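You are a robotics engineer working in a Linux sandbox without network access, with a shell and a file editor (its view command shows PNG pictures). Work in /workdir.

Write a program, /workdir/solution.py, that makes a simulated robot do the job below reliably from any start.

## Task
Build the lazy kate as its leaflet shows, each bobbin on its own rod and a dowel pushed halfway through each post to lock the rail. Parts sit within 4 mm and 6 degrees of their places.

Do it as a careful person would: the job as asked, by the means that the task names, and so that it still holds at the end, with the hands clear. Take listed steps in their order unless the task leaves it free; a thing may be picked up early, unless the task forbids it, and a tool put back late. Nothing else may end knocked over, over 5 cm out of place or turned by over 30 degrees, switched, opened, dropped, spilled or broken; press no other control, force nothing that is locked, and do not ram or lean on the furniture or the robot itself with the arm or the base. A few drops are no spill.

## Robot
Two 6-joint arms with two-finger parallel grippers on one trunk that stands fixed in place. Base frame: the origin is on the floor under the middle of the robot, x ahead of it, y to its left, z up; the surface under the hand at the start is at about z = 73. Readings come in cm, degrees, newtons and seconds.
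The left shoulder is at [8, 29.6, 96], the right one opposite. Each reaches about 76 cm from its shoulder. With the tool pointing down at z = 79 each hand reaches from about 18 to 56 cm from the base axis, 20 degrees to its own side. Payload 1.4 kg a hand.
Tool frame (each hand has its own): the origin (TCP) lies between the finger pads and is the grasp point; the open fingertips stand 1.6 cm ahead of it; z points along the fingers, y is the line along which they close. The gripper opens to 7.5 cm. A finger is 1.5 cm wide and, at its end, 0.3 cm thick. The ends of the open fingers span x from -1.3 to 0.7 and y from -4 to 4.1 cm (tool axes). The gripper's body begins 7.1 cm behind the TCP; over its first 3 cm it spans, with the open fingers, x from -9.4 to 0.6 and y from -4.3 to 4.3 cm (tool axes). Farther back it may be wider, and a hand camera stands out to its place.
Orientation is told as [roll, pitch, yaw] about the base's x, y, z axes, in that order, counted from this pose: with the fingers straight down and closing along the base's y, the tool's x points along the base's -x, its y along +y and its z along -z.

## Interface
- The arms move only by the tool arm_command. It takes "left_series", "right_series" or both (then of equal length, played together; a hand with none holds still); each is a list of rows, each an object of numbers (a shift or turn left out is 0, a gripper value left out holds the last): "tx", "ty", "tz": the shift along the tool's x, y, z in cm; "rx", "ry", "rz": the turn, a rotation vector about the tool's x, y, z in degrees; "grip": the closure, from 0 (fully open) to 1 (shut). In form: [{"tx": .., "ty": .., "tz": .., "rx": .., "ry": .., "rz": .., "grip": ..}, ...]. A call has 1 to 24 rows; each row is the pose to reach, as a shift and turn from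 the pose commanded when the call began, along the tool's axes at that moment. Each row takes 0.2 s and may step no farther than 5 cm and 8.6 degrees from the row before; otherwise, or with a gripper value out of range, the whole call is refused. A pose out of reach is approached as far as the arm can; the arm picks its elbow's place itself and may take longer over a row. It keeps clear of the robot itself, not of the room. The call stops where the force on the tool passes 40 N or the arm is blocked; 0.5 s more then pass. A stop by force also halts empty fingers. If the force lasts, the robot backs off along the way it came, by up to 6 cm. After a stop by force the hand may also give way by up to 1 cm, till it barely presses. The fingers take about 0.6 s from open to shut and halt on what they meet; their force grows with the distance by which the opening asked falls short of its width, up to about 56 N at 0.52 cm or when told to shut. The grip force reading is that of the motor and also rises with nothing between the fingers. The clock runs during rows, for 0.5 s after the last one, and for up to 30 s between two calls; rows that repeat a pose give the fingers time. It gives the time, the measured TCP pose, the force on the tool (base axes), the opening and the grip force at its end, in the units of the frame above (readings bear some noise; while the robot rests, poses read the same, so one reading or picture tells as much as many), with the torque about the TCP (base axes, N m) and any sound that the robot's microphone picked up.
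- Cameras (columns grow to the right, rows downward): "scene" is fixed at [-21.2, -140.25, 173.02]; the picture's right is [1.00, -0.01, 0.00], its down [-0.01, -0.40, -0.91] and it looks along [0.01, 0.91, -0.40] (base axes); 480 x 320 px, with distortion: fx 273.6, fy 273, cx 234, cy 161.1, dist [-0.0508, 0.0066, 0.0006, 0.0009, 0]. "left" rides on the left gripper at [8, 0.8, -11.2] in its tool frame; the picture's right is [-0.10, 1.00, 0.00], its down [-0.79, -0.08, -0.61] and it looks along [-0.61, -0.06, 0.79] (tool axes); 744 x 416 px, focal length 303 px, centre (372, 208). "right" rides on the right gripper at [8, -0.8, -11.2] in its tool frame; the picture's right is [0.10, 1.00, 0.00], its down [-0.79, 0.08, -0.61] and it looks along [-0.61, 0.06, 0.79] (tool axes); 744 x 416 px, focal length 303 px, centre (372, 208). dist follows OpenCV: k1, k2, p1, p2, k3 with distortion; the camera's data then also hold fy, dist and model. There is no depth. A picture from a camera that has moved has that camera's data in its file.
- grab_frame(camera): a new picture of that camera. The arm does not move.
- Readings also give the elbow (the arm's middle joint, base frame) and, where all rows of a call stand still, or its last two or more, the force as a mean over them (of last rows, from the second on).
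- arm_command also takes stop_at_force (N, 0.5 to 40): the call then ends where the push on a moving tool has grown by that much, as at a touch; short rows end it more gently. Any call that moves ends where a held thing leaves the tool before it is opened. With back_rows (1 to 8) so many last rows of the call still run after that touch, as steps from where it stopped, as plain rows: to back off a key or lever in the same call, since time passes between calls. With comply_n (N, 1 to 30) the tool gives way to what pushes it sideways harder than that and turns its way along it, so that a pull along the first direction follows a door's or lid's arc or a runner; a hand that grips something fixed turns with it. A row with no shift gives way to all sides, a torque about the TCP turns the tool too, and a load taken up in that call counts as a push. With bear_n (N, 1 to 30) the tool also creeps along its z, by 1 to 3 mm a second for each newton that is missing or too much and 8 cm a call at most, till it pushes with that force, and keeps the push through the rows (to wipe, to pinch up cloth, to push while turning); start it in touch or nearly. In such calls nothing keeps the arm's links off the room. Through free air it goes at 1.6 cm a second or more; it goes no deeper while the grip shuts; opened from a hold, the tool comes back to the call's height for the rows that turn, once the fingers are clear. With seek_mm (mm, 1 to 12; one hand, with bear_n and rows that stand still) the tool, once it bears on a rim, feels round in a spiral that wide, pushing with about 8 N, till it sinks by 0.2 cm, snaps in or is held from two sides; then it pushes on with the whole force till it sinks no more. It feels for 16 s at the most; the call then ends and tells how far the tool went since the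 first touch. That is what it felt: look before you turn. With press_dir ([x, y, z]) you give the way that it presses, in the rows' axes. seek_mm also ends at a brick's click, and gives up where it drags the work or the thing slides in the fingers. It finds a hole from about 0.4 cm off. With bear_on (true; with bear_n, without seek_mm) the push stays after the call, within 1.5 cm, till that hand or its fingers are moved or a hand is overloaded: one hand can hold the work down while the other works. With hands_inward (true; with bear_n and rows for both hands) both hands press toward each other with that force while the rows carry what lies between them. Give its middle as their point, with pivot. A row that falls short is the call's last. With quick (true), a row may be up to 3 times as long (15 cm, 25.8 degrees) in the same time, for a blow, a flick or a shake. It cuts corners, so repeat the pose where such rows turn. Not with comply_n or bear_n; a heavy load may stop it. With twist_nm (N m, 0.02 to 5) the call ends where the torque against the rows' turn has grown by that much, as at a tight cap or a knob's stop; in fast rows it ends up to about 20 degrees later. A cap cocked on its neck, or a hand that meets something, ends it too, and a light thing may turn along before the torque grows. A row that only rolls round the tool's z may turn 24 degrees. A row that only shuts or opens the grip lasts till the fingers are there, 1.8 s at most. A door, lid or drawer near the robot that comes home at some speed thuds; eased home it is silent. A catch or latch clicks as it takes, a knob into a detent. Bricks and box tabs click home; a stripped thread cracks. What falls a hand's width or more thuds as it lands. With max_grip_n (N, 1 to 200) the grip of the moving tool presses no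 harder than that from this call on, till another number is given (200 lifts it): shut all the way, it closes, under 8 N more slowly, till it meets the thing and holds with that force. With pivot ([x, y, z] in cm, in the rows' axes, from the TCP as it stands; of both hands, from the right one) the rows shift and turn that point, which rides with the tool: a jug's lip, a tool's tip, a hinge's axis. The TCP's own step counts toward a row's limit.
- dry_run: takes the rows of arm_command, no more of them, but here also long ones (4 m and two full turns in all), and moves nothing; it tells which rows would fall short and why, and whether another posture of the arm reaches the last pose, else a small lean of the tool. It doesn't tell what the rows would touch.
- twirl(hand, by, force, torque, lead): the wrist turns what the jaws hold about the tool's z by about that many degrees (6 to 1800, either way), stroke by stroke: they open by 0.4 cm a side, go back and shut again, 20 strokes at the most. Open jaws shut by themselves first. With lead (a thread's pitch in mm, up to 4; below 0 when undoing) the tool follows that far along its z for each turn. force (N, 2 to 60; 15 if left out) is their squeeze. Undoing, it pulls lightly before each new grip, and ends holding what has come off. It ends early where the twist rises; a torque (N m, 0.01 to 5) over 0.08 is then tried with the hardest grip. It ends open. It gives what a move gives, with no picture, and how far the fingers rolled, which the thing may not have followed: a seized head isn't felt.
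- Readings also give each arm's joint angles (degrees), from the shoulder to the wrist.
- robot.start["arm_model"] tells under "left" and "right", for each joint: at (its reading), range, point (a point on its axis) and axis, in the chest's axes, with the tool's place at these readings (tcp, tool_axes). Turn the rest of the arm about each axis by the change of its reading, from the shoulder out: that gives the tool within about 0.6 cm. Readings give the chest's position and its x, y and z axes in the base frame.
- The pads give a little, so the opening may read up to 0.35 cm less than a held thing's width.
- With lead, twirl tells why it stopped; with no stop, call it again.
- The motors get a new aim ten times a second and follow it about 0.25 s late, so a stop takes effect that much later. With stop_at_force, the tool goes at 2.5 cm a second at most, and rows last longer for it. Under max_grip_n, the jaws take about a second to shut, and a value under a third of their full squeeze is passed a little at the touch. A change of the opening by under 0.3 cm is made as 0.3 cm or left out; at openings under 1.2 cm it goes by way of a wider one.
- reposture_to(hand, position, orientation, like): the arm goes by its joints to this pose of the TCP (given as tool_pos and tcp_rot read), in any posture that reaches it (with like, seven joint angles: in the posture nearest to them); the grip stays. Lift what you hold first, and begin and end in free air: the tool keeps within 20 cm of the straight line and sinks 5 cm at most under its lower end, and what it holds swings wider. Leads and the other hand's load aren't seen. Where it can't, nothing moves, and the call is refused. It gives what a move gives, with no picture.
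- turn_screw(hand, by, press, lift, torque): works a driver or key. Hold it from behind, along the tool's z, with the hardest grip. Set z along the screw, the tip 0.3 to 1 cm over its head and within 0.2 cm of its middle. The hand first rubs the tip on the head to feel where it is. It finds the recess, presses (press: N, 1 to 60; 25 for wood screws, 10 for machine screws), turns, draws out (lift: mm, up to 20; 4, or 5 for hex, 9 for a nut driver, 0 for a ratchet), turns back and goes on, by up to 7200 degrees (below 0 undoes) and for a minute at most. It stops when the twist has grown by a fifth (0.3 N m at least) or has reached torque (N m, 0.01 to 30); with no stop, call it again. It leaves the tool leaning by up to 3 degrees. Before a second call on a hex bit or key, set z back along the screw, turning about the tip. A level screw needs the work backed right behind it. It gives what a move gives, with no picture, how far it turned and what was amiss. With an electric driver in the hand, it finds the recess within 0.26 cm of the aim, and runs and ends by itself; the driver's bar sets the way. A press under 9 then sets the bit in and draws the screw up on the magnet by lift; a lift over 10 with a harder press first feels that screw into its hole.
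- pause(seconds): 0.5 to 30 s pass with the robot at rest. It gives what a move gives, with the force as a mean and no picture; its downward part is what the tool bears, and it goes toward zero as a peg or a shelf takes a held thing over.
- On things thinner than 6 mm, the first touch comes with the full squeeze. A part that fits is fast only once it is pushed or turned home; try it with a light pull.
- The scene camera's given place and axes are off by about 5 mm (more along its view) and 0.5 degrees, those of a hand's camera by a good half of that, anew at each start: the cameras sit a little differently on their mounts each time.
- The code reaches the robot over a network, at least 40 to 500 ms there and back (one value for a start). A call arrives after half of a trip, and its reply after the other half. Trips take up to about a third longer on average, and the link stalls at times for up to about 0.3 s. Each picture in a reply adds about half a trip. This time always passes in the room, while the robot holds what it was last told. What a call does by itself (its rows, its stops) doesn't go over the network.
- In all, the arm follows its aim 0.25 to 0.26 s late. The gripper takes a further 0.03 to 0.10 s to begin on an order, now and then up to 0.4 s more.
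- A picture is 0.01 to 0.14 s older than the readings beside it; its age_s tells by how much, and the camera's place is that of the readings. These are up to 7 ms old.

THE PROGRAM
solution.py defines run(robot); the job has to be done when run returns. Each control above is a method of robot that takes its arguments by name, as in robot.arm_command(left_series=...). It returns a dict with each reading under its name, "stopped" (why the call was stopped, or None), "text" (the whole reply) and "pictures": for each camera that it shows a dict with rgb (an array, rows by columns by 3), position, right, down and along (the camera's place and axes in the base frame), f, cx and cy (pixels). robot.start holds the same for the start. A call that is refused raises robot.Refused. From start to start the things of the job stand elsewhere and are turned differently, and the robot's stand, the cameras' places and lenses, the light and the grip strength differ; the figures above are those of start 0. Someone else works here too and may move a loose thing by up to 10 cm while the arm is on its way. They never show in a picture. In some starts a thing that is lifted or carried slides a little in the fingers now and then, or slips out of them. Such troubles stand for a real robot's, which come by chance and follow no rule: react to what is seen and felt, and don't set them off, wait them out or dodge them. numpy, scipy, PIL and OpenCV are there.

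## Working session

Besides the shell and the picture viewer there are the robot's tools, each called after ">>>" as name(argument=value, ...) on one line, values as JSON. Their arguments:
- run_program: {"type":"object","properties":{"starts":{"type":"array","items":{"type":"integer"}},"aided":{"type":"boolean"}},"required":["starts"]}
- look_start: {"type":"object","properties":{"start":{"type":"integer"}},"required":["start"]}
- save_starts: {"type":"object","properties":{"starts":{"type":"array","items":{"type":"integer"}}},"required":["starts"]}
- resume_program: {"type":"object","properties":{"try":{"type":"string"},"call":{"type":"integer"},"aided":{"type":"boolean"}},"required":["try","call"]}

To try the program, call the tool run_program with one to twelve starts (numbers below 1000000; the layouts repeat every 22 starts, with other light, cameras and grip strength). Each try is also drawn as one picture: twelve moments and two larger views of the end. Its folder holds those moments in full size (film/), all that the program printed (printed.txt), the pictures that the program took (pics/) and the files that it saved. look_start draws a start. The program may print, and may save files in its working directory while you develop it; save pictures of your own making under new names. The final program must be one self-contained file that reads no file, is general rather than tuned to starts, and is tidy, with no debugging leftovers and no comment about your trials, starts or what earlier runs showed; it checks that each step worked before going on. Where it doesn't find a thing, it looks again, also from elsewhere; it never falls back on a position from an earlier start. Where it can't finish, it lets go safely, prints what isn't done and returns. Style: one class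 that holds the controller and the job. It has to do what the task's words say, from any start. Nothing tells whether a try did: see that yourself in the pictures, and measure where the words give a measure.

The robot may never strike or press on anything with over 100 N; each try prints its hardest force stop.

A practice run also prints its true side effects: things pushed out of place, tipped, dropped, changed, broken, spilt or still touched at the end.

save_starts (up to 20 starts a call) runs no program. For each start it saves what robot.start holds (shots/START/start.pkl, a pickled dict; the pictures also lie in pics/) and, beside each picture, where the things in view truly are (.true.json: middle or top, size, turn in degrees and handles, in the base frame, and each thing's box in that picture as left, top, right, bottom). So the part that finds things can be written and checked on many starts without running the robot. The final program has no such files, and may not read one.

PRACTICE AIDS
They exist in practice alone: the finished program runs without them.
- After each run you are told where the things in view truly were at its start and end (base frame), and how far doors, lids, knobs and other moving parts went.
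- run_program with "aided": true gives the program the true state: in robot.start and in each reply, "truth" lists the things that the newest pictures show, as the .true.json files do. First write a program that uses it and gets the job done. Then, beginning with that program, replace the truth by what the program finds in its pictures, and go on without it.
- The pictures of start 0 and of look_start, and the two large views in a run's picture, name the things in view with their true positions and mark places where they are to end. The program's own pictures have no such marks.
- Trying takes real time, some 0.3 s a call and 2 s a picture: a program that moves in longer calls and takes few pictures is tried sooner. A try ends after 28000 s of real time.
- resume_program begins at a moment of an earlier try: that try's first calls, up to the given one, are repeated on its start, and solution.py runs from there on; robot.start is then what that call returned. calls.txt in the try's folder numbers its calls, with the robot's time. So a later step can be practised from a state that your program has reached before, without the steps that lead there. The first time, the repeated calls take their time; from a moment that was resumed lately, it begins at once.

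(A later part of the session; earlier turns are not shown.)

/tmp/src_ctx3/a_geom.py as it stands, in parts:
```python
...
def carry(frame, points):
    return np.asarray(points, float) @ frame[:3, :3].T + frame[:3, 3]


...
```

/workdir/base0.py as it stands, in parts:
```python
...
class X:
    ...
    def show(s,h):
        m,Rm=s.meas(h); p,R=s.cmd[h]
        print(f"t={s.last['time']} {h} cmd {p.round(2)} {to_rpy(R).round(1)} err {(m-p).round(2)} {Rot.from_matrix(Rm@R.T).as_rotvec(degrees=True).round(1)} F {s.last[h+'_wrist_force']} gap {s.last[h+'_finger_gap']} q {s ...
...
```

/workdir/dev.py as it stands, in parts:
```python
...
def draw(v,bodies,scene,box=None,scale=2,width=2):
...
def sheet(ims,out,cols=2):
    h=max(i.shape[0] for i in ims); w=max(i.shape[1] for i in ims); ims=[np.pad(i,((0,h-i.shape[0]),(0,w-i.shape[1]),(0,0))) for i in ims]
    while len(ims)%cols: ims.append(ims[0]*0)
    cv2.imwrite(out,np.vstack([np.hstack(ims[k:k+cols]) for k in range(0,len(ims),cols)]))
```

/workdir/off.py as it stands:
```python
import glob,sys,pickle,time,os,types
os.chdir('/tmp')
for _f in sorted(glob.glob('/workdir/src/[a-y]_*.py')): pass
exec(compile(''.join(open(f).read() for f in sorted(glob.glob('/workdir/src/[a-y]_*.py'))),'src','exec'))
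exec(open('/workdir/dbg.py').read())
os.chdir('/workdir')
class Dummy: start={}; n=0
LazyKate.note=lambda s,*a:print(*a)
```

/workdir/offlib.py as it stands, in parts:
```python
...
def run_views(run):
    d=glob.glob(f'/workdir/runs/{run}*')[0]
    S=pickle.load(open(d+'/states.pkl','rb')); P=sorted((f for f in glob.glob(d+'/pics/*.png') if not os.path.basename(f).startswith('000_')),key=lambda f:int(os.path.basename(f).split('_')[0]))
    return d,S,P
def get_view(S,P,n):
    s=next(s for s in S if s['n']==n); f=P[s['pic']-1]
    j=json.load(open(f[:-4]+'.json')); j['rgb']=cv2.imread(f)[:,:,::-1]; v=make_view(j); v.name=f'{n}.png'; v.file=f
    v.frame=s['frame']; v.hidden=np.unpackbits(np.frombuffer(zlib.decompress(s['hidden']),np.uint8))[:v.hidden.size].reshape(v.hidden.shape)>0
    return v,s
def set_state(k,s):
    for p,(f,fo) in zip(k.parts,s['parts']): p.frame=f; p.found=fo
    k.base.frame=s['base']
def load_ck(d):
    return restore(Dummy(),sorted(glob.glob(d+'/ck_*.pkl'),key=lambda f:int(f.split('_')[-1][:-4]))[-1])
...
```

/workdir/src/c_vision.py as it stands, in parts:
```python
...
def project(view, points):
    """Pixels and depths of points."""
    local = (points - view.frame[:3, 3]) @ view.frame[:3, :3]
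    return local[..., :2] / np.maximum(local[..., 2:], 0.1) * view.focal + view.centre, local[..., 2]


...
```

```bash
cd /workdir && grep -E "STEP|PLAN|CONFIRM|TROUBLE|SLID|GRIP F|ERR|OFF|miss" runs/020_start0/notes.txt | cut -c1-220 | head -150
```

```text
[6] STEP post ck_6.pkl t=8.2 cpu=2
[16] PLAN post left 9.6 grip [ 0.   0.  10.5] toolz [ 0.64  0.   -0.77] drop 0.0 stop None
[22] miss [-0.02  0.08  0.01]
[25] PLAN post left 4.6 grip [ 0.04 -0.01 10.45] toolz [ 0.64 -0.01 -0.77] drop 0.0 stop None
[30] OFF height=3.29 aside=0.23 angle=0.35 est [  1.24 -13.03  11.98] true [  1.2 -13.1  12.1] tilt 0
[30] ERR [-0.21 -0.05  0.  ]
[33] OFF height=2.18 aside=0.07 angle=0.39 est [  1.14 -12.84  10.87] true [  1.1 -12.9  11. ] tilt 0
[33] ERR [-0.03  0.04  0.  ]
[36] OFF height=1.61 aside=0.09 angle=0.46 est [  1.26 -12.86  10.31] true [  1.2 -12.9  10.4] tilt 0
[39] SLID [-0.08  0.03 -0.   -0.6   2.93 -0.01]
[39] OFF height=-0.01 aside=0.06 angle=0.69 est [  1.27 -12.84   8.68] true [  1.3 -12.9   8.8] tilt 0
[42] OFF height=-0.01 aside=0.04 angle=0.78 est [  1.27 -12.82   8.68] true [  1.3 -12.9   8.8] tilt 0
[46] CONFIRM post height=0.00 aside=0.01 angle=0.26 est [  1.23 -12.79   8.69] true [  1.3 -12.8   8.8] tilt 0
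[46] STEP post ck_46.pkl t=85.1 cpu=12
[46] PLAN post left 9.9 grip [ 0.   0.  10.5] toolz [ 0.5   0.   -0.87] drop 0.0 stop None
[52] miss [ 0.04  0.07 -0.03]
[55] SLID [-0.3   0.    0.86 -0.75  5.33 -0.08]
[55] PLAN post left 5.0 grip [-0.25 -0.   11.01] toolz [ 0.49  0.   -0.87] drop 0.0 stop None
[60] SLID [ 0.02  0.01 -0.82  0.27 -4.48  0.42]
[60] OFF height=3.66 aside=0.25 angle=4.45 est [ 0.93 12.77 12.35] true [ 1.  12.8 12.4] tilt 4
[60] ERR [-0.01  0.42  0.  ]
[63] OFF height=2.11 aside=0.12 angle=0.40 est [ 1.18 12.67 10.81] true [ 1.2 12.6 10.9] tilt 1
[63] ERR [-0.12  0.    0.  ]
[66] OFF height=0.86 aside=0.09 angle=0.27 est [ 1.28 12.75  9.55] true [ 1.3 12.8  9.7] tilt 1
[69] OFF height=-0.01 aside=0.05 angle=0.08 est [ 1.25 12.79  8.69] true [ 1.3 12.8  8.8] tilt 0
[73] CONFIRM post height=-0.01 aside=0.04 angle=0.45 est [ 1.23 12.75  8.68] true [ 1.3 12.8  8.8] tilt 0
[73] STEP rod ck_73.pkl t=125.9 cpu=16
[73] PLAN rod left 10.3 grip [0. 0. 7.] toolz [ 0.77  0.   -0.64] drop 0.0 stop None
[79] miss [ 0.01  0.01 -0.01]
[82] PLAN rod left 4.9 grip [ 0.16 -0.    7.09] toolz [ 0.76 -0.   -0.65] drop 0.0 stop None
[88] SLID [ 0.15 -0.01 -0.29  0.1  -3.66 -0.38]
[88] OFF height=3.30 aside=0.15 angle=2.01 est [ 1.29 -7.16 11.29] true [ 1.4 -7.2 11.3] tilt 0
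[88] ERR [-0.14 -0.09  0.  ]
[91] OFF height=2.27 aside=0.10 angle=0.56 est [ 1.32 -7.01 10.25] true [ 1.4 -7.  10.3] tilt 1
[91] ERR [ 0.03 -0.09  0.  ]
[94] OFF height=0.85 aside=0.10 angle=0.48 est [ 1.31 -6.99  8.84] true [ 1.4 -7.   8.9] tilt 1
[97] OFF height=-0.07 aside=0.06 angle=0.05 est [ 1.28 -7.07  7.92] true [ 1.3 -7.1  8. ] tilt 1
[101] CONFIRM rod height=-0.15 aside=0.02 angle=0.14 est [ 1.21 -7.05  7.84] true [ 1.3 -7.   8. ] tilt 0
[101] STEP rod ck_101.pkl t=169.1 cpu=19
[101] PLAN rod left 10.4 grip [0. 0. 7.] toolz [ 0.62  0.17 -0.77] drop 0.0 stop None
[107] miss [ 0.11 -0.07  0.08]
[110] PLAN rod left 5.1 grip [0.07 0.01 7.17] toolz [ 0.62  0.17 -0.77] drop 0.0 stop None
[115] SLID [ 0.02 -0.01 -0.24  0.91 -1.4  -0.48]
[115] OFF height=3.19 aside=0.23 angle=0.93 est [ 0.99  0.   11.18] true [ 1.   0.  11.2] tilt 1
[115] ERR [ 0.03  0.23 -0.  ]
[118] SLID [ 0.19  0.01  0.02  0.55 -3.14 -1.31]
[118] OFF height=2.16 aside=0.07 angle=1.24 est [ 1.23 -0.1  10.16] true [ 1.3 -0.2 10.2] tilt 0
[118] ERR [-0.07 -0.01  0.  ]
[121] SLID [ 0.03  0.01 -0.03 -0.01 -2.34 -1.67]
[121] OFF height=0.95 aside=0.08 angle=0.54 est [ 1.23 -0.11  8.94] true [ 1.3 -0.2  9. ] tilt 1
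[124] SLID [-0.04 -0.04  0.14  0.71 -0.33 -0.65]
[124] OFF height=-0.11 aside=0.17 angle=1.39 est [ 1.26 -0.2   7.89] true [ 1.3 -0.2  8. ] tilt 2
[128] CONFIRM rod height=-0.19 aside=0.20 angle=1.82 est [ 1.28 -0.22  7.8 ] true [ 1.3 -0.2  8. ] tilt 2
[128] STEP rod ck_128.pkl t=207.9 cpu=22
[128] PLAN rod left 9.8 grip [0. 0. 7.] toolz [ 0.74  0.2  -0.64] drop 0.0 stop None
[134] miss [ 0.06 -0.01  0.08]
[137] PLAN rod left 4.5 grip [0.02 0.   7.05] toolz [ 0.74  0.19 -0.64] drop 0.0 stop None
[142] OFF height=3.16 aside=0.08 angle=0.68 est [ 1.19  6.9  11.15] true [ 1.2  6.9 11.2] tilt 1
[142] ERR [-0.07  0.04  0.  ]
[145] SLID [ 0.32 -0.01 -0.15 -1.16 -5.89 -0.08]
[145] OFF height=2.15 aside=0.41 angle=3.20 est [ 0.86  6.8  10.14] true [ 1.1  6.9 10.2] tilt 0
[145] ERR [-0.17  0.35  0.  ]
[148] OFF height=2.28 aside=0.05 angle=0.77 est [ 1.27  7.01 10.27] true [ 1.5  7.1 10.3] tilt 3
[148] ERR [ 0.04 -0.03  0.  ]
[151] SLID [-0.03  0.01  0.12  1.91 -1.43  0.12]
[151] OFF height=0.86 aside=0.14 angle=1.09 est [1.35 7.05 8.85] true [1.5 7.1 8.9] tilt 2
[154] SLID [-0.   -0.02  0.   -0.26 -4.63 -0.03]
[154] OFF height=-0.08 aside=0.15 angle=2.97 est [1.1  6.91 7.91] true [1.4 7.  8. ] tilt 1
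[158] CONFIRM rod height=-0.13 aside=0.09 angle=1.01 est [1.15 6.96 7.86] true [1.2 7.  8. ] tilt 0
[158] STEP washer ck_158.pkl t=251.7 cpu=26
[158] PLAN washer left 6.7 grip [-0.42  0.    1.16] toolz [ 0.42  0.   -0.91] drop 5 stop None
[164] miss [ 0.04 -0.03 -0.05]
[167] SLID [-0.17  0.   -0.03 -0.18  2.22  0.19]
[167] PLAN washer left 2.3 grip [-0.5  -0.01  1.03] toolz [ 0.41  0.   -0.91] drop 5 stop None
[173] OFF height=14.33 aside=0.38 angle=0.43 est [ 1.07 -6.92 16.82] true [ 1.1 -6.8 16.8] tilt 1
[173] ERR [-0.41  0.06  0.  ]
[176] OFF height=13.25 aside=0.37 angle=0.38 est [ 1.06 -6.85 15.74] true [ 1.  -6.8 15.7] tilt 1
[176] ERR [-0.34  0.16  0.  ]
[179] OFF height=13.39 aside=0.11 angle=0.41 est [ 1.06 -6.5  15.88] true [ 1.  -6.4 15.9] tilt 1
[179] ERR [ 0.04  0.09 -0.  ]
[182] OFF height=13.17 aside=0.31 angle=2.40 est [ 1.97 -7.13 15.65] true [ 2.  -7.  15.7] tilt 3
[185] SLID [ 0.13 -0.01 -0.04 -1.01 -7.41 -0.29]
[185] OFF height=13.13 aside=0.29 angle=6.57 est [ 1.52 -6.58 15.62] true [ 1.5 -6.5 15.6] tilt 7
[185] ERR [ 0.31  0.2  -0.  ]
[188] SLID [ 0.04  0.01 -0.04  0.56 -3.33  0.28]
[188] OFF height=13.19 aside=0.33 angle=3.00 est [ 1.49 -6.58 15.67] true [ 1.5 -6.5 15.7] tilt 4
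[188] ERR [ 0.3   0.19 -0.  ]
[191] OFF height=13.23 aside=0.23 angle=0.48 est [ 1.57 -6.75 15.71] true [ 1.6 -6.7 15.7] tilt 1
[191] ERR [ 0.21  0.1  -0.  ]
[194] SLID [  0.45  -0.07  -0.3    0.19 -22.36  -1.13]
[194] OFF height=12.94 aside=0.12 angle=28.92 est [ 1.79 -7.07 15.41] true [ 1.8 -7.  15.4] tilt 31
[194] TROUBLE a move was refused: row 1 steps farther than a row can; nothing moved
[194] PLAN washer left -0.4 grip [0.09 0.01 0.85] toolz [ 0.09 -0.24 -0.97] drop 7 stop None
[200] SLID [ 0.22 -0.04  0.12  0.14 -2.19  0.19]
[200] OFF height=13.80 aside=0.67 angle=3.23 est [ 1.97 -7.01 16.29] true [ 1.9 -7.  16.3] tilt 6
[200] ERR [ 0.32 -0.57  0.  ]
[203] OFF height=13.46 aside=0.08 angle=0.27 est [ 1.33 -7.34 15.95] true [ 1.3 -7.4 16. ] tilt 3
[203] ERR [-0.01  0.08  0.  ]
[206] OFF height=12.27 aside=0.11 angle=0.63 est [ 1.53 -7.38 14.78] true [ 1.4 -7.4 14.9] tilt 2
[209] OFF height=7.57 aside=0.10 angle=0.74 est [ 1.53 -7.42 10.1 ] true [ 1.5 -7.4 10.2] tilt 2
[212] OFF height=7.57 aside=0.10 angle=1.03 est [ 1.7  -7.49 10.1 ] true [ 1.6 -7.5 10.2] tilt 2
[215] OFF height=7.54 aside=0.10 angle=0.44 est [ 1.76 -7.52 10.05] true [ 1.7 -7.5 10.2] tilt 2
[218] OFF height=7.57 aside=0.11 angle=0.87 est [ 1.78 -7.55 10.08] true [ 1.7 -7.6 10.2] tilt 1
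[221] SLID [ 0.11 -0.03 -0.17 -0.02  0.38  0.47]
[221] OFF height=7.55 aside=0.11 angle=0.78 est [ 1.82 -7.62 10.08] true [ 1.7 -7.6 10.1] tilt 2
[225] CONFIRM washer height=0.07 aside=0.14 angle=0.41 est [ 1.3  -7.04  2.55] true [ 1.3 -7.1  2.6] tilt 0
[225] STEP washer ck_225.pkl t=358.2 cpu=34
[225] PLAN washer left 7.1 grip [-0.35 -0.61  0.96] toolz [ 0.35  0.61 -0.71] drop 3 stop None
[232] miss [ 0.02  0.18 -0.03]
[235] SLID [-0.43  0.    0.46  0.07  0.22  0.32]
[235] PLAN washer left 3.4 grip [-0.59 -1.03  0.95] toolz [ 0.36  0.61 -0.71] drop 3 stop None
[240] SLID [ 0.27 -0.01 -0.49 -0.07  1.67 -0.34]
[240] OFF height=14.14 aside=0.89 angle=1.28 est [ 0.76 -0.19 16.71] true [ 0.6 -0.2 16.7] tilt 1
[240] ERR [-0.16  0.9   0.  ]
[243] OFF height=13.66 aside=0.38 angle=0.50 est [ 1.38 -0.31 16.11] true [ 1.3 -0.3 16.1] tilt 0
[243] ERR [-0.27  0.26  0.  ]
[246] OFF height=13.47 aside=0.03 angle=0.27 est [ 1.64  0.02 15.92] true [ 1.6  0.  15.9] tilt 1
[246] ERR [ 0.04  0.02 -0.  ]
[249] OFF height=12.04 aside=0.05 angle=0.27 est [ 1.62  0.06 14.49] true [ 1.6  0.1 14.5] tilt 1
[252] OFF height=2.89 aside=0.08 angle=0.12 est [1.46 0.11 5.34] true [1.4 0.1 5.4] tilt 1
[256] CONFIRM washer height=0.13 aside=0.14 angle=1.51 est [1.37 0.04 2.63] true [1.4 0.  2.6] tilt 0
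[256] STEP washer ck_256.pkl t=408.0 cpu=38
[256] PLAN washer left 6.5 grip [-0.22 -0.13  1.22] toolz [ 0.22  0.13 -0.97] drop 5 stop None
[262] miss [-0.   -0.01  0.08]
[265] PLAN washer left 2.0 grip [-0.2  -0.13  1.23] toolz [ 0.21  0.13 -0.97] drop 5 stop None
[269] OFF height=14.22 aside=0.36 angle=0.20 est [ 1.1   6.88 16.73] true [ 1.   6.9 16.8] tilt 1
[269] ERR [-0.33  0.15  0.  ]
[272] OFF height=13.49 aside=0.16 angle=0.43 est [ 1.21  7.03 16.01] true [ 1.1  7.1 16. ] tilt 1
[272] ERR [-0.16  0.06  0.  ]
[275] OFF height=13.36 aside=0.02 angle=0.27 est [ 1.24  7.21 15.88] true [ 1.2  7.2 15.9] tilt 1
[275] ERR [-0.02 -0.01  0.  ]
[278] OFF height=12.01 aside=0.02 angle=0.18 est [ 1.23  7.17 14.69] true [ 1.2  7.2 14.7] tilt 2
[281] OFF height=5.37 aside=0.32 angle=0.56 est [1.47 7.09 7.89] true [1.4 7.2 8. ] tilt 2
[285] CONFIRM washer height=0.07 aside=0.14 angle=1.00 est [1.28 7.06 2.58] true [1.2 7.  2.6] tilt 0
[285] STEP yellow bobbin ck_285.pkl t=451.1 cpu=41
[285] PLAN yellow bobbin right 9.3 grip [0.   0.   9.75] toolz [ 0.7   0.01 -0.71] drop 0.1 stop None
[292] miss [ 0.08  0.14 -0.05]
[295] SLID [-0.07  0.    0.07 -0.77  0.07  0.61]
[295] PLAN yellow bobbin right 4.6 grip [0.27 0.01 9.73] toolz [ 0.71  0.03 -0.71] drop 0.5 stop None
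[302] SLID [-0.09 -0.01  0.17  0.12 -0.12 -0.38]
[302] OFF height=13.46 aside=0.59 angle=0.88 est [ 1.57  0.2  21.15] true [ 1.6  0.3 21.2] tilt 1
[302] ERR [ 0.59  0.29 -0.  ]
[305] OFF height=12.93 aside=0.36 angle=0.45 est [ 1.66 -0.02 20.62] true [ 1.7  0.1 20.7] tilt 1
[305] ERR [ 0.29  0.19 -0.  ]
[308] OFF height=13.00 aside=0.04 angle=0.28 est [ 1.86 -0.34 20.69] true [ 1.9 -0.2 20.8] tilt 1
[308] ERR [-0.04  0.    0.  ]
[311] OFF height=12.69 aside=0.26 angle=1.28 est [ 2.42  0.03 20.37] true [ 2.4  0.1 20.5] tilt 1
[314] SLID [-0.01  0.01  0.1  -0.12  0.67  0.17]
[314] OFF height=12.75 aside=0.24 angle=1.72 est [ 2.1  -0.25 20.43] true [ 2.1 -0.2 20.5] tilt 2
[314] ERR [ 0.09  0.18 -0.  ]
```

View /workdir/runs/020_start0/film.png

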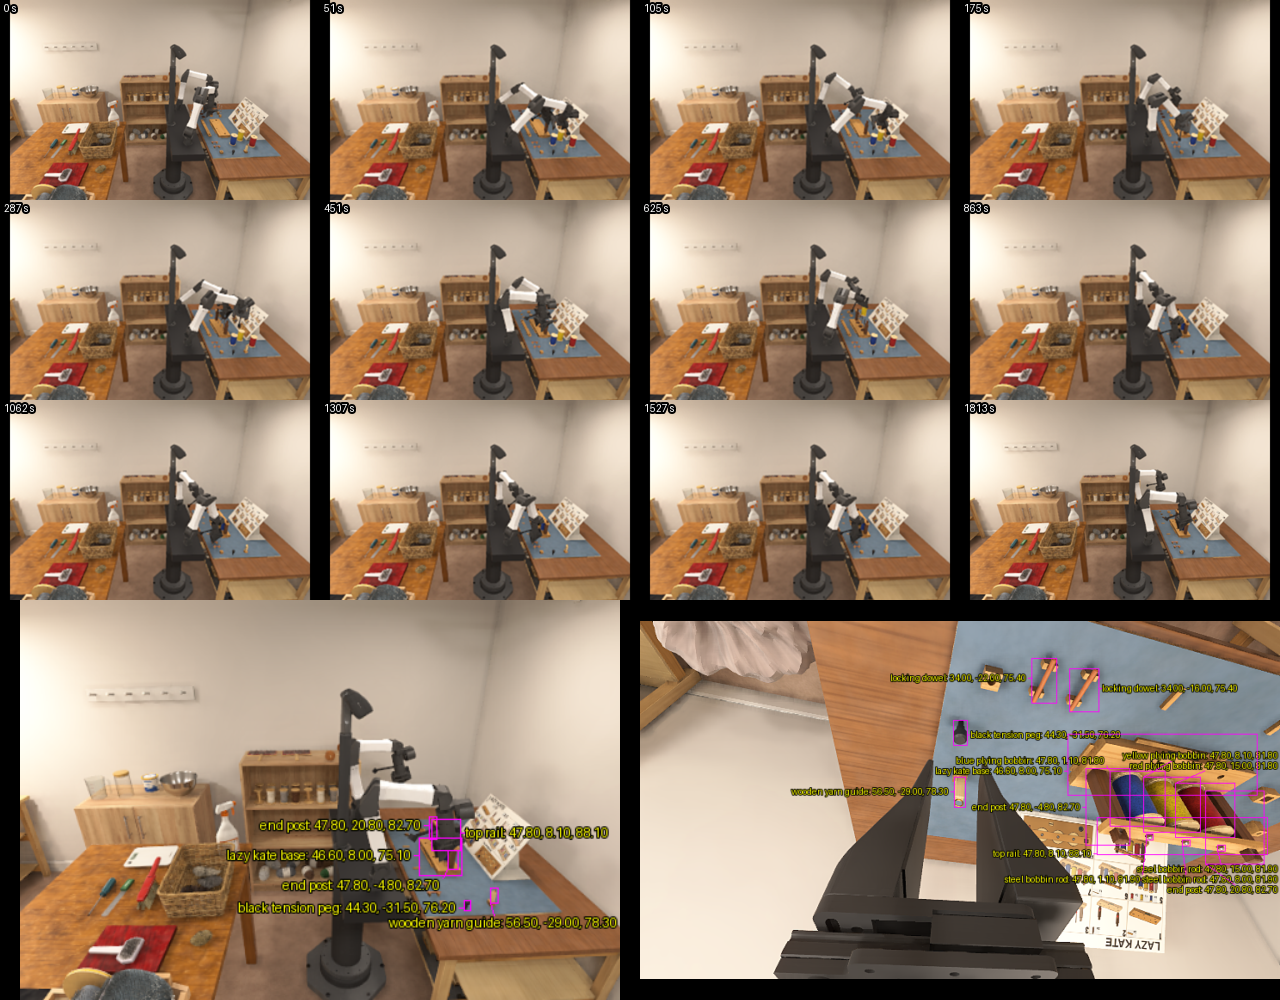

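```bash
cd /workdir && grep -E "STEP|PLAN|CONFIRM|TROUBLE|SLID|GRIP F|ERR|OFF|miss" runs/020_start0/notes.txt | cut -c1-200 | sed -n 151,330p
```

```text
[317] OFF height=12.74 aside=0.20 angle=1.09 est [ 2.4  -0.32 20.42] true [ 2.4 -0.2 20.5] tilt 2
[317] ERR [-0.09 -0.12  0.  ]
[320] OFF height=12.74 aside=0.93 angle=0.49 est [ 2.34 -0.35 20.44] true [ 2.3 -0.3 20.5] tilt 1
[320] ERR [ 0.14 -0.93  0.  ]
[323] OFF height=12.70 aside=0.20 angle=2.02 est [ 2.14 -0.01 20.38] true [ 2.1  0.  20.5] tilt 1
[326] OFF height=12.73 aside=0.48 angle=0.90 est [ 1.79 -0.31 20.41] true [ 1.8 -0.2 20.5] tilt 1
[326] ERR [-0.07  0.43  0.  ]
[329] SLID [-0.02 -0.01  0.15 -0.16  3.56  0.68]
[329] OFF height=12.75 aside=0.48 angle=4.14 est [ 1.84 -0.27 20.43] true [ 1.8 -0.1 20.5] tilt 5
[329] ERR [ 0.23  0.27 -0.  ]
[332] OFF height=12.78 aside=0.32 angle=0.77 est [ 2.15 -0.48 20.46] true [ 2.2 -0.4 20.5] tilt 3
[332] ERR [-0.22  0.14  0.  ]
[336] SLID [ 0.03  0.02  0.26  0.92  6.97 -0.64]
[336] OFF height=12.73 aside=0.45 angle=3.92 est [ 2.62  0.08 20.41] true [ 2.6  0.1 20.5] tilt 4
[339] OFF height=12.73 aside=0.46 angle=0.74 est [ 2.44 -0.5  20.42] true [ 2.4 -0.4 20.5] tilt 1
[339] ERR [-0.18 -0.36  0.  ]
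[342] OFF height=12.76 aside=0.23 angle=0.52 est [ 2.2  -0.39 20.45] true [ 2.2 -0.4 20.5] tilt 0
[342] ERR [-0.07 -0.19  0.  ]
[345] OFF height=12.75 aside=0.67 angle=1.20 est [ 1.74 -0.53 20.43] true [ 1.7 -0.5 20.5] tilt 1
[345] ERR [-0.37  0.46  0.  ]
[349] SLID [-0.   -0.01 -0.05 -0.83  3.81  0.06]
[349] OFF height=12.71 aside=0.43 angle=2.47 est [ 2.36  0.23 20.4 ] true [ 2.3  0.3 20.5] tilt 2
[352] OFF height=12.68 aside=0.16 angle=0.74 est [ 2.15 -0.2  20.37] true [ 2.1 -0.1 20.5] tilt 1
[352] ERR [ 0.11 -0.13  0.  ]
[355] OFF height=12.73 aside=0.18 angle=0.69 est [ 1.93 -0.39 20.43] true [ 1.9 -0.3 20.5] tilt 1
[355] ERR [ 0.03 -0.2   0.  ]
[358] OFF height=12.75 aside=0.19 angle=0.65 est [ 1.69 -0.53 20.45] true [ 1.7 -0.5 20.5] tilt 1
[358] ERR [-0.04 -0.22  0.  ]
[362] OFF height=12.67 aside=0.32 angle=2.55 est [ 1.95 -0.01 20.36] true [ 2.  -0.1 20.5] tilt 3
[365] OFF height=12.73 aside=0.19 angle=0.56 est [ 1.93 -0.25 20.42] true [ 1.9 -0.2 20.5] tilt 1
[365] ERR [ 0.12 -0.19  0.  ]
[368] OFF height=12.75 aside=0.17 angle=0.54 est [ 1.77 -0.43 20.45] true [ 1.8 -0.5 20.5] tilt 0
[368] ERR [-0.   -0.18  0.  ]
[371] OFF height=12.77 aside=0.17 angle=0.73 est [ 1.63 -0.57 20.47] true [ 1.7 -0.6 20.5] tilt 0
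[371] ERR [-0.1  -0.08  0.  ]
[375] OFF height=12.64 aside=0.26 angle=2.44 est [ 1.97 -0.04 20.32] true [ 2.  -0.1 20.5] tilt 2
[378] OFF height=12.72 aside=0.13 angle=0.24 est [ 2.11 -0.07 20.41] true [ 2.1  0.  20.5] tilt 0
[378] ERR [ 0.14 -0.03  0.  ]
[381] OFF height=12.73 aside=0.15 angle=1.00 est [ 1.94 -0.24 20.42] true [ 1.9 -0.2 20.5] tilt 1
[381] ERR [ 0.14 -0.18  0.  ]
[384] OFF height=12.76 aside=0.08 angle=0.33 est [ 1.75 -0.41 20.46] true [ 1.8 -0.5 20.5] tilt 0
[384] ERR [-0.02 -0.06  0.  ]
[388] OFF height=12.67 aside=0.27 angle=2.29 est [ 2.03  0.05 20.36] true [ 2.1 -0.1 20.5] tilt 2
[389] TROUBLE the yellow bobbin does not go in
[389] PLAN yellow bobbin right 4.5 grip [0.19 0.01 9.8 ] toolz [ 0.45  0.76 -0.47] drop 0.1 stop None
[393] OFF height=13.48 aside=0.35 angle=0.71 est [ 2.03 -0.36 21.17] true [ 2.1 -0.5 21.3] tilt 1
[393] ERR [ 0.14 -0.36  0.  ]
[396] OFF height=13.11 aside=0.14 angle=0.38 est [ 1.71 -0.29 20.81] true [ 1.8 -0.4 20.9] tilt 0
[396] ERR [ 0.12 -0.01  0.  ]
[399] OFF height=11.59 aside=0.15 angle=0.24 est [ 1.65 -0.51 19.29] true [ 1.7 -0.6 19.3] tilt 0
[402] SLID [-0.17  0.01  0.06  0.02 -0.5  -0.02]
[402] OFF height=0.20 aside=0.16 angle=1.86 est [ 1.4  -0.02  7.88] true [1.5 0.  7.9] tilt 1
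[406] CONFIRM yellow bobbin height=0.04 aside=0.02 angle=0.87 est [ 1.25 -0.06  7.8 ] true [ 1.3 -0.1  7.9] tilt 0
[406] STEP blue bobbin ck_406.pkl t=642.8 cpu=53
[406] PLAN blue bobbin right 9.2 grip [0.   0.   9.75] toolz [ 0.71  0.17 -0.68] drop 1.0 stop None
[412] miss [-0.28 -0.04  0.11]
[416] SLID [-0.01 -0.02  0.02  0.27 -0.53  0.06]
[416] PLAN blue bobbin right 4.2 grip [0.25 0.11 9.82] toolz [ 0.68  0.18 -0.71] drop 0.5 stop None
[421] OFF height=13.54 aside=0.15 angle=0.50 est [ 1.93 -6.43 21.26] true [ 1.9 -6.4 21.3] tilt 1
[421] ERR [ 0.12 -0.04  0.  ]
[424] OFF height=12.81 aside=0.06 angle=0.24 est [ 1.83 -6.54 20.54] true [ 1.8 -6.5 20.6] tilt 1
[424] ERR [ 0.06  0.04 -0.  ]
[427] OFF height=11.55 aside=0.07 angle=0.12 est [ 1.79 -6.67 19.28] true [ 1.8 -6.6 19.3] tilt 1
[430] SLID [ 0.01 -0.01  0.11  0.59  2.38 -0.47]
[430] OFF height=0.78 aside=0.13 angle=1.73 est [ 1.4  -6.88  8.55] true [ 1.4 -6.8  8.6] tilt 1
[434] CONFIRM blue bobbin height=-0.03 aside=0.08 angle=1.05 est [ 1.31 -7.1   7.82] true [ 1.3 -7.   7.9] tilt 0
[434] STEP red bobbin ck_434.pkl t=684.5 cpu=55
[434] PLAN red bobbin right 9.1 grip [0.   0.   9.75] toolz [ 0.8   0.22 -0.55] drop 1.0 stop None
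[440] miss [ 0.01 -0.01  0.05]
[443] SLID [-0.11 -0.    0.04  0.17  0.03 -0.16]
[443] PLAN red bobbin right 4.1 grip [0.   0.   9.58] toolz [ 0.77  0.21 -0.6 ] drop 2.0 stop None
[449] OFF height=13.46 aside=1.19 angle=1.00 est [ 0.77  6.34 21.23] true [ 0.8  6.4 21.3] tilt 1
[449] ERR [-0.67  0.92  0.  ]
[452] SLID [ 0.    0.    0.06  0.02 -0.97  0.28]
[452] OFF height=13.07 aside=0.05 angle=0.39 est [ 1.74  7.11 20.83] true [ 1.8  7.  20.8] tilt 1
[452] ERR [ 0.01 -0.03  0.  ]
[455] OFF height=11.48 aside=0.06 angle=0.29 est [ 1.75  7.05 19.24] true [ 1.8  7.  19.3] tilt 0
[458] OFF height=2.17 aside=0.15 angle=0.66 est [1.49 7.06 9.86] true [1.5 7.  9.9] tilt 1
[462] CONFIRM red bobbin height=0.21 aside=0.04 angle=0.56 est [1.29 6.96 7.83] true [1.3 6.9 7.9] tilt 0
[462] STEP rail ck_462.pkl t=729.8 cpu=57
[462] PLAN rail left 8.0 grip [0.   0.5  1.47] toolz [-0.   -0.5  -0.87] drop 0.0 stop None
[468] miss [ 0.07 -0.05  0.01]
[471] SLID [-0.09 -0.   -0.02 -0.09 -0.11  0.03]
[471] PLAN rail left 3.7 grip [-0.01  0.5   1.52] toolz [-0.18 -0.5  -0.85] drop 0.0 stop None
[476] SLID [-0.03 -0.02 -0.03 -0.    0.09 -0.16]
[476] OFF height=4.63 aside=0.33 angle=0.97 est [ 1.13  0.28 18.78] true [ 1.1  0.2 18.9] tilt 11
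[476] ERR [ 0.29  0.12 -0.  ]
[479] SLID [-0.09 -0.01 -0.12  0.3  -0.3   0.17]
[479] OFF height=3.69 aside=0.20 angle=0.62 est [ 1.38  0.15 17.84] true [ 1.4  0.1 17.9] tilt 11
[479] ERR [ 0.16 -0.1   0.  ]
[482] SLID [-0.08 -0.02 -0.06 -0.07 -0.34  0.05]
[482] OFF height=3.64 aside=0.04 angle=0.89 est [ 1.27  0.02 17.78] true [ 1.3  0.  17.9] tilt 11
[482] ERR [ 0.04  0.   -0.  ]
[485] SLID [-0.2   0.04  0.03  0.51  3.21  0.52]
[485] OFF height=2.86 aside=0.14 angle=4.03 est [ 1.29 -0.24 17.05] true [ 1.3 -0.2 17.1] tilt 9
[488] SLID [ 0.05  0.02 -0.24  0.37  5.93 -0.05]
[488] OFF height=2.49 aside=0.45 angle=5.87 est [ 1.35 -0.78 16.66] true [ 1.4 -0.8 16.7] tilt 7
[491] SLID [-0.07 -0.01 -0.1  -0.19  0.21  0.36]
[491] OFF height=2.41 aside=0.52 angle=5.95 est [ 1.47 -1.02 16.58] true [ 1.5 -1.  16.6] tilt 6
[494] SLID [-0.1   0.04 -0.13 -0.58  3.78 -0.01]
[494] OFF height=2.44 aside=0.66 angle=4.87 est [ 1.6 -1.2 16.6] true [ 1.6 -1.2 16.6] tilt 5
[497] SLID [-0.19  0.   -0.25  0.62  2.04 -0.33]
[497] OFF height=2.36 aside=0.73 angle=4.10 est [ 1.75 -1.7  16.54] true [ 1.8 -1.7 16.5] tilt 5
[500] SLID [ 0.04 -0.02  0.08 -0.2   2.96  0.17]
[500] OFF height=2.39 aside=0.70 angle=4.37 est [ 1.82 -1.55 16.56] true [ 1.9 -1.6 16.5] tilt 5
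[504] CONFIRM rail height=2.38 aside=0.47 angle=6.03 est [ 1.5  -0.64 16.55] true [ 1.5 -0.7 16.6] tilt 6
[504] PLAN rail right 7.8 grip [-0.   -4.21  1.31] toolz [-0.04  0.76 -0.65] drop 0.0 stop None
[511] miss [-0.2   0.08 -0.02]
[513] SLID [ 0.08  0.   -0.02 -0.21  0.05  0.16]
[513] PLAN rail right 4.3 grip [-0.02 -4.3   1.14] toolz [-0.04  0.76 -0.65] drop 0.0 stop None
[517] SLID [ 0.01  0.   -0.05  0.07 -0.64 -0.02]
[517] OFF height=2.35 aside=0.86 angle=5.46 est [ 1.84  0.65 16.53] true [ 1.8  0.6 16.5] tilt 5
[520] SLID [-0.04 -0.01 -0.04  0.07  0.86  0.17]
[520] OFF height=2.27 aside=1.04 angle=5.76 est [ 1.93  0.84 16.47] true [ 1.9  0.7 16.5] tilt 6
[523] SLID [ 0.07  0.01  0.09 -0.1  -0.56 -0.17]
[523] OFF height=2.24 aside=1.03 angle=5.98 est [ 1.97  0.8  16.43] true [ 1.9  0.7 16.4] tilt 6
[526] SLID [-0.21 -0.01 -0.65  0.34  1.99 -0.51]
[526] OFF height=2.17 aside=1.13 angle=6.36 est [ 1.93  1.03 16.37] true [ 2.   1.  16.3] tilt 6
[529] SLID [-1.48  0.1   0.75 -0.65  2.43 -1.02]
[529] SLID [-0.54  0.   -0.24 -0.71  3.02  0.32]
[529] SLID [-0.73  0.01 -0.02 -0.21  2.82 -0.62]
[529] SLID [-0.62 -0.03 -0.2  -0.98  2.94 -0.07]
[529] OFF height=0.88 aside=0.19 angle=3.56 est [ 1.81  0.75 15.15] true [ 2.   0.9 16.2] tilt 7
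[533] CONFIRM rail height=-0.01 aside=0.64 angle=1.53 est [ 1.2  -0.01 14.21] true [ 1.2  0.  14.2] tilt 0
[533] PLAN rail right 7.2 grip [-0.   -4.21  1.31] toolz [-0.    0.71 -0.7 ] drop 0.0 stop None
[539] miss [ 0.09  0.01 -0.04]
[541] SLID [-1.13 -0.02  0.12  0.81  8.88  1.03]
[541] SLID [-2.09 -0.01  0.59  1.5   6.34  0.15]
[541] SLID [-2.3   0.03  2.02  1.22 12.05  0.1 ]
[541] SLID [-0.08 -0.03 -0.09 -0.03 -0.51  0.14]
[541] PLAN rail right 3.6 grip [ 0.   -4.06  1.33] toolz [-0.    0.71 -0.7 ] drop 0.0 stop None
[544] SLID [ 0.   -0.01  0.03 -0.23  0.06  0.08]
[544] OFF height=0.08 aside=0.05 angle=0.64 est [ 1.47  0.39 14.3 ] true [ 1.5  0.4 14.3] tilt 0
[548] CONFIRM rail height=0.03 aside=0.19 angle=0.55 est [ 1.31  0.05 14.21] true [ 1.3  0.1 14.2] tilt 0
[548] STEP dowel ck_548.pkl t=850.0 cpu=67
[548] PLAN dowel right 8.6 grip [0.87 0.   5.83] toolz [ 0.26  0.   -0.97] drop 2.0 stop None
[554] miss [ 0.03 -0.07  0.05]
[555] GRIP FAILED 2.0 0.7
[557] PLAN dowel right 8.4 grip [0.87 0.   5.83] toolz [ 0.27  0.   -0.96] drop 2.0 stop None
[562] miss [-0.07  0.03 -0.14]
[563] GRIP FAILED 2.0 0.7
[565] PLAN dowel right 8.3 grip [0.87 0.   5.83] toolz [ 0.28 -0.   -0.96] drop 2.0 stop None
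[570] miss [-0.05  0.16 -0.04]
[571] GRIP FAILED 2.0 0.7
[573] PLAN dowel right 8.6 grip [0.87 0.   5.83] toolz [ 0.25  0.   -0.97] drop 2.0 stop None
[578] miss [-0.08 -0.08  0.1 ]
[579] GRIP FAILED 2.0 0.7
[581] PLAN dowel right 8.4 grip [0.87 0.   5.83] toolz [ 0.27  0.   -0.96] drop 2.0 stop None
[586] miss [-0.1  -0.05  0.11]
[587] GRIP FAILED 2.0 0.7
[589] PLAN dowel right 8.5 grip [0.87 0.   5.83] toolz [ 0.25  0.   -0.97] drop 2.0 stop None
[594] miss [-0.06  0.02 -0.12]
[595] GRIP FAILED 2.0 0.7
[597] PLAN dowel right 8.4 grip [0.87 0.   5.83] toolz [ 0.27  0.   -0.96] drop 2.0 stop None
[602] miss [ 0.   -0.04  0.14]
[603] GRIP FAILED 2.0 0.7
[605] PLAN dowel right 8.4 grip [0.87 0.   5.83] toolz [ 0.27  0.   -0.96] drop 2.0 stop None
[610] miss [-0.03 -0.02  0.05]
[611] GRIP FAILED 2.0 0.7
[613] PLAN dowel right 8.5 grip [0.87 0.   5.83] toolz [ 0.25  0.   -0.97] drop 2.0 stop None
[618] miss [-0.04 -0.04 -0.08]
[619] GRIP FAILED 2.0 0.7
[621] PLAN dowel right 8.4 grip [0.87 0.   5.83] toolz [ 0.27  0.   -0.96] drop 2.0 stop None
[626] miss [ 0.01 -0.12  0.02]
[627] GRIP FAILED 2.0 0.7
[629] PLAN dowel right 8.4 grip [0.87 0.   5.83] toolz [ 0.27  0.   -0.96] drop 2.0 stop None
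[634] miss [ 0.01 -0.13 -0.02]
[635] GRIP FAILED 2.0 0.7
[637] PLAN dowel right 8.4 grip [0.87 0.   5.83] toolz [ 0.27 -0.   -0.96] drop 2.0 stop None
[642] miss [0.03 0.05 0.09]
[643] GRIP FAILED 2.0 0.7
[645] TROUBLE the dowel could not be picked up
[645] PLAN dowel right 8.5 grip [0.87 0.   5.83] toolz [ 0.26  0.   -0.97] drop 2.0 stop None
[650] miss [ 0.09  0.02 -0.06]
[651] GRIP FAILED 2.0 0.7
[653] PLAN dowel right 8.4 grip [0.87 0.   5.83] toolz [ 0.27  0.   -0.96] drop 2.0 stop None
[658] miss [-0.03 -0.   -0.05]
[659] GRIP FAILED 2.0 0.7
[661] PLAN dowel right 8.5 grip [0.87 0.   5.83] toolz [ 0.26  0.   -0.97] drop 2.0 stop None
[666] miss [ 0.05  0.08 -0.16]
```

```bash
cd /workdir && sed -n '/^\[168\]/,/^\[183\]/p;/^\[296\]/,/^\[312\]/p' runs/020_start0/notes.txt | cut -c1-230
```

```text
[168] t=270.0 right n=13  tool=[-19.33 -41.9   28.64] F=[-0.6, 0.4, -2.1] gap=7.5 
[169] t=274.6 left n=19  tool=[ 0.99 -6.42 19.1 ] F=[-4.1, 2.7, -2.0] gap=4.11 
[170] t=277.8 right n=12  tool=[  5.16 -24.85  26.22] F=[-5.1, -0.4, -1.3] gap=7.5 
[171] t=280.2 left n=9 {'stop_at_force': 15} tool=[ 0.93 -6.54 17.64] F=[1.7, -1.6, 1.7] gap=4.11 
[172] anchor left 0.94 156 [0.02 0.06 0.02 0.09 0.04 0.03]
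[173] anchor right 0.88 167 [ 0.14  0.06  0.01 -0.    0.02 -0.02]
[173] held own washer True 0.84 62 [-0.05  0.1   0.08 -0.2   0.46 -0.04]
[173] held witness washer True 0.81 42 [ 0.04 -0.01  0.02 -1.15  0.08  0.04]
[173] sight rod True 0.62 127 [-0.01  0.28  0.01 -1.61 -0.48  0.07] 
[173] OFF height=14.33 aside=0.38 angle=0.43 est [ 1.07 -6.92 16.82] true [ 1.1 -6.8 16.8] tilt 1
[173] ERR [-0.41  0.06  0.  ]
[174] t=283.6 left n=9 {'stop_at_force': 15} tool=[ 0.95 -6.35 16.52] F=[4.6, -3.3, 0.8] gap=4.11 
[175] anchor left 0.95 160 [-0.01 -0.06  0.03  0.02  0.02 -0.12]
[176] anchor right 0.88 163 [ 0.09  0.07 -0.01 -0.02  0.14  0.05]
[176] held own washer True 0.84 62 [-0.04 -0.02  0.03 -0.14  0.29 -0.05]
[176] held witness washer True 0.76 38 [-0.04  0.01  0.01 -0.95  0.13 -0.01]
[176] sight rod True 0.56 116 [ 0.02  0.29 -0.   -1.72 -0.14  0.04] 
[176] OFF height=13.25 aside=0.37 angle=0.38 est [ 1.06 -6.85 15.74] true [ 1.  -6.8 15.7] tilt 1
[176] ERR [-0.34  0.16  0.  ]
[177] t=287.1 left n=9 {'stop_at_force': 15} tool=[ 0.88 -6.1  16.66] F=[3.1, -2.5, 0.7] gap=4.11 
[178] anchor left 0.95 163 [ 0.   -0.02  0.01  0.07  0.03 -0.03]
[179] anchor right 0.88 165 [ 0.1   0.08 -0.02 -0.03  0.11  0.07]
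[179] held own washer True 0.87 62 [-0.02  0.01  0.   -0.04  0.22 -0.02]
[179] held witness washer True 0.98 40 [ 0.03 -0.03 -0.01 -0.95 -0.1   0.01]
[179] sight rod True 0.51 114 [-0.    0.27  0.   -1.64 -0.43  0.06] 
[179] OFF height=13.39 aside=0.11 angle=0.41 est [ 1.06 -6.5  15.88] true [ 1.  -6.4 15.9] tilt 1
[179] ERR [ 0.04  0.09 -0.  ]
[180] t=291.6 left n=14 {'stop_at_force': 12} tool=[ 1.76 -6.59 16.31] F=[3.4, -1.9, 8.9] gap=4.11 
[181] anchor left 0.92 165 [ 0.03  0.02  0.11 -0.2  -0.16  0.02]
[182] anchor right 0.87 170 [ 0.09  0.06  0.   -0.01  0.07  0.07]
[182] held own washer True 0.89 63 [ 0.    0.01  0.02  0.01 -0.09  0.01]
[182] held witness washer True 0.78 37 [ 0.02  0.02  0.04 -0.18 -0.07  0.01]
[182] sight rod True 0.57 116 [ 0.27  0.06 -0.   -0.39  1.94 -0.01] 
[182] OFF height=13.17 aside=0.31 angle=2.40 est [ 1.97 -7.13 15.65] true [ 2.  -7.  15.7] tilt 3
[183] t=295.2 left n=9 {'stop_at_force': 15} tool=[ 1.41 -6.17 16.36] F=[3.3, -2.5, 5.5] gap=4.11 
[296] t=472.2 left n=24  tool=[-17.63  24.2   30.19] F=[0.3, 0.3, 1.6] gap=4.88 
[297] t=473.5 left n=3  tool=[-18.57  26.16  28.27] F=[-2.3, -1.3, -1.8] gap=4.88 
[298] t=477.2 right n=15  tool=[ 2.15  0.59 27.9 ] F=[-3.4, -2.9, -3.0] gap=5.52 
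[299] t=479.9 left n=10  tool=[ 0.82 18.01 25.75] F=[-4.4, -0.6, -0.3] gap=4.88 
[300] t=482.5 right n=9 {'stop_at_force': 15} tool=[ 1.52  0.45 25.93] F=[5.0, 3.3, 1.5] gap=5.52 
[301] anchor right 0.98 82 [ 0.11 -0.09 -0.03 -0.12 -0.04 -0.18]
[302] anchor left 0.94 89 [-0.04 -0.   -0.04 -0.07 -0.09  0.09]
[302] SLID [-0.09 -0.01  0.17  0.12 -0.12 -0.38]
[302] held own yellow bobbin True 0.84 141 [-0.09 -0.18  0.05  0.14  0.64  0.01]
[302] held witness yellow bobbin True 0.82 125 [ 0.17  0.15 -0.03 -0.13 -0.06  0.19]
[302] sight rod True 0.86 51 [ 0.27  0.07 -0.   -0.4   1.61  0.  ] 
[302] OFF height=13.46 aside=0.59 angle=0.88 est [ 1.57  0.2  21.15] true [ 1.6  0.3 21.2] tilt 1
[302] ERR [ 0.59  0.29 -0.  ]
[303] t=485.9 right n=9 {'stop_at_force': 15} tool=[ 1.79  0.05 25.35] F=[2.3, 0.3, 0.0] gap=5.52 
[304] anchor right 0.96 81 [-0.06  0.01  0.01  0.06  0.14  0.12]
[305] anchor left 0.97 89 [-0.04 -0.01 -0.04 -0.04 -0.05  0.02]
[305] held own yellow bobbin True 0.86 141 [-0.09 -0.08  0.04  0.03  0.28 -0.04]
[305] held witness yellow bobbin True 0.75 121 [ 0.05  0.13  0.03 -0.04 -0.04  0.05]
[305] sight rod True 0.86 49 [ 0.27  0.07 -0.   -0.4   1.67  0.01] 
[305] OFF height=12.93 aside=0.36 angle=0.45 est [ 1.66 -0.02 20.62] true [ 1.7  0.1 20.7] tilt 1
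[305] ERR [ 0.29  0.19 -0.  ]
[306] t=489.3 right n=9 {'stop_at_force': 15} tool=[ 1.92 -0.1  25.37] F=[3.3, 2.4, 0.3] gap=5.52 
[307] anchor right 0.98 80 [-0.   -0.08  0.01 -0.03  0.12 -0.14]
[308] anchor left 0.98 89 [-0.04  0.01 -0.05 -0.05 -0.05  0.02]
[308] held own yellow bobbin True 0.87 141 [-0.06 -0.1   0.02 -0.07  0.21  0.01]
[308] held witness yellow bobbin True 0.78 122 [ 0.05  0.13  0.05  0.01 -0.02  0.05]
[308] sight rod True 0.88 50 [ 0.27  0.07 -0.   -0.46  1.7   0.02] 
[308] OFF height=13.00 aside=0.04 angle=0.28 est [ 1.86 -0.34 20.69] true [ 1.9 -0.2 20.8] tilt 1
[308] ERR [-0.04  0.    0.  ]
[309] t=493.6 right n=14 {'stop_at_force': 12} tool=[ 2.38  0.21 24.97] F=[2.2, 2.2, 6.4] gap=5.52 
[310] anchor right 0.93 84 [ 0.05 -0.08  0.08  0.22  0.02 -0.18]
[311] anchor left 0.98 89 [-0.04 -0.   -0.04 -0.04 -0.05  0.01]
[311] held own yellow bobbin True 0.89 140 [-0.08 -0.21  0.01 -1.25  0.86 -0.05]
[311] held witness yellow bobbin True 0.91 117 [ 0.03  0.02  0.05 -0.35  0.08  0.05]
[311] sight rod True 0.77 47 [ 0.53  0.12 -0.01 -0.78  3.35  0.03] 
[311] OFF height=12.69 aside=0.26 angle=1.28 est [ 2.42  0.03 20.37] true [ 2.4  0.1 20.5] tilt 1
[312] t=497.1 right n=9 {'stop_at_force': 15} tool=[ 2.34 -0.01 25.27] F=[2.9, 2.7, 5.4] gap=5.52 
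```

```bash
cd /workdir && cat > show.py <<'E'
# show.py RUN partindex(,more) halfsize scale zoffset n n n ...
exec(open('/workdir/offlib.py').read())
d,S,P=run_views(sys.argv[1]); k=load_ck(d); ims=[]
idx=list(map(int,sys.argv[2].split(','))); h=float(sys.argv[3]); sc=float(sys.argv[4]); dz=float(sys.argv[5])
for n in map(int,sys.argv[6:]):
    v,s=get_view(S,P,n); nxt=next((t for t in S if t['n']>n+ (1 if any(u['n']==n+1 for u in S) else 0)),s)
    set_state(k,s.get('after',s))
    ps=[k.parts[i] for i in idx]
    for p in ps: p.found=True
    c=project(v,carry(ps[0].frame,dz*Z))[0]; c=np.clip(c,h,(744-h,416-h))
    ims.append(draw(v,ps,k.scene,(c[0]-h,c[1]-h,c[0]+h,c[1]+h),sc))
sheet(ims,'v/m.png',4 if h*sc<205 else 3 if h*sc<270 else 2)
E
python show.py 020 2,5 50 4 13 172 173 175 176 178 179 181 182; cp v/m.png v/m1.png; python show.py 020 3,8 50 4 13 301 302 304 305 307 308 310 311
```

```text
(no output)
```

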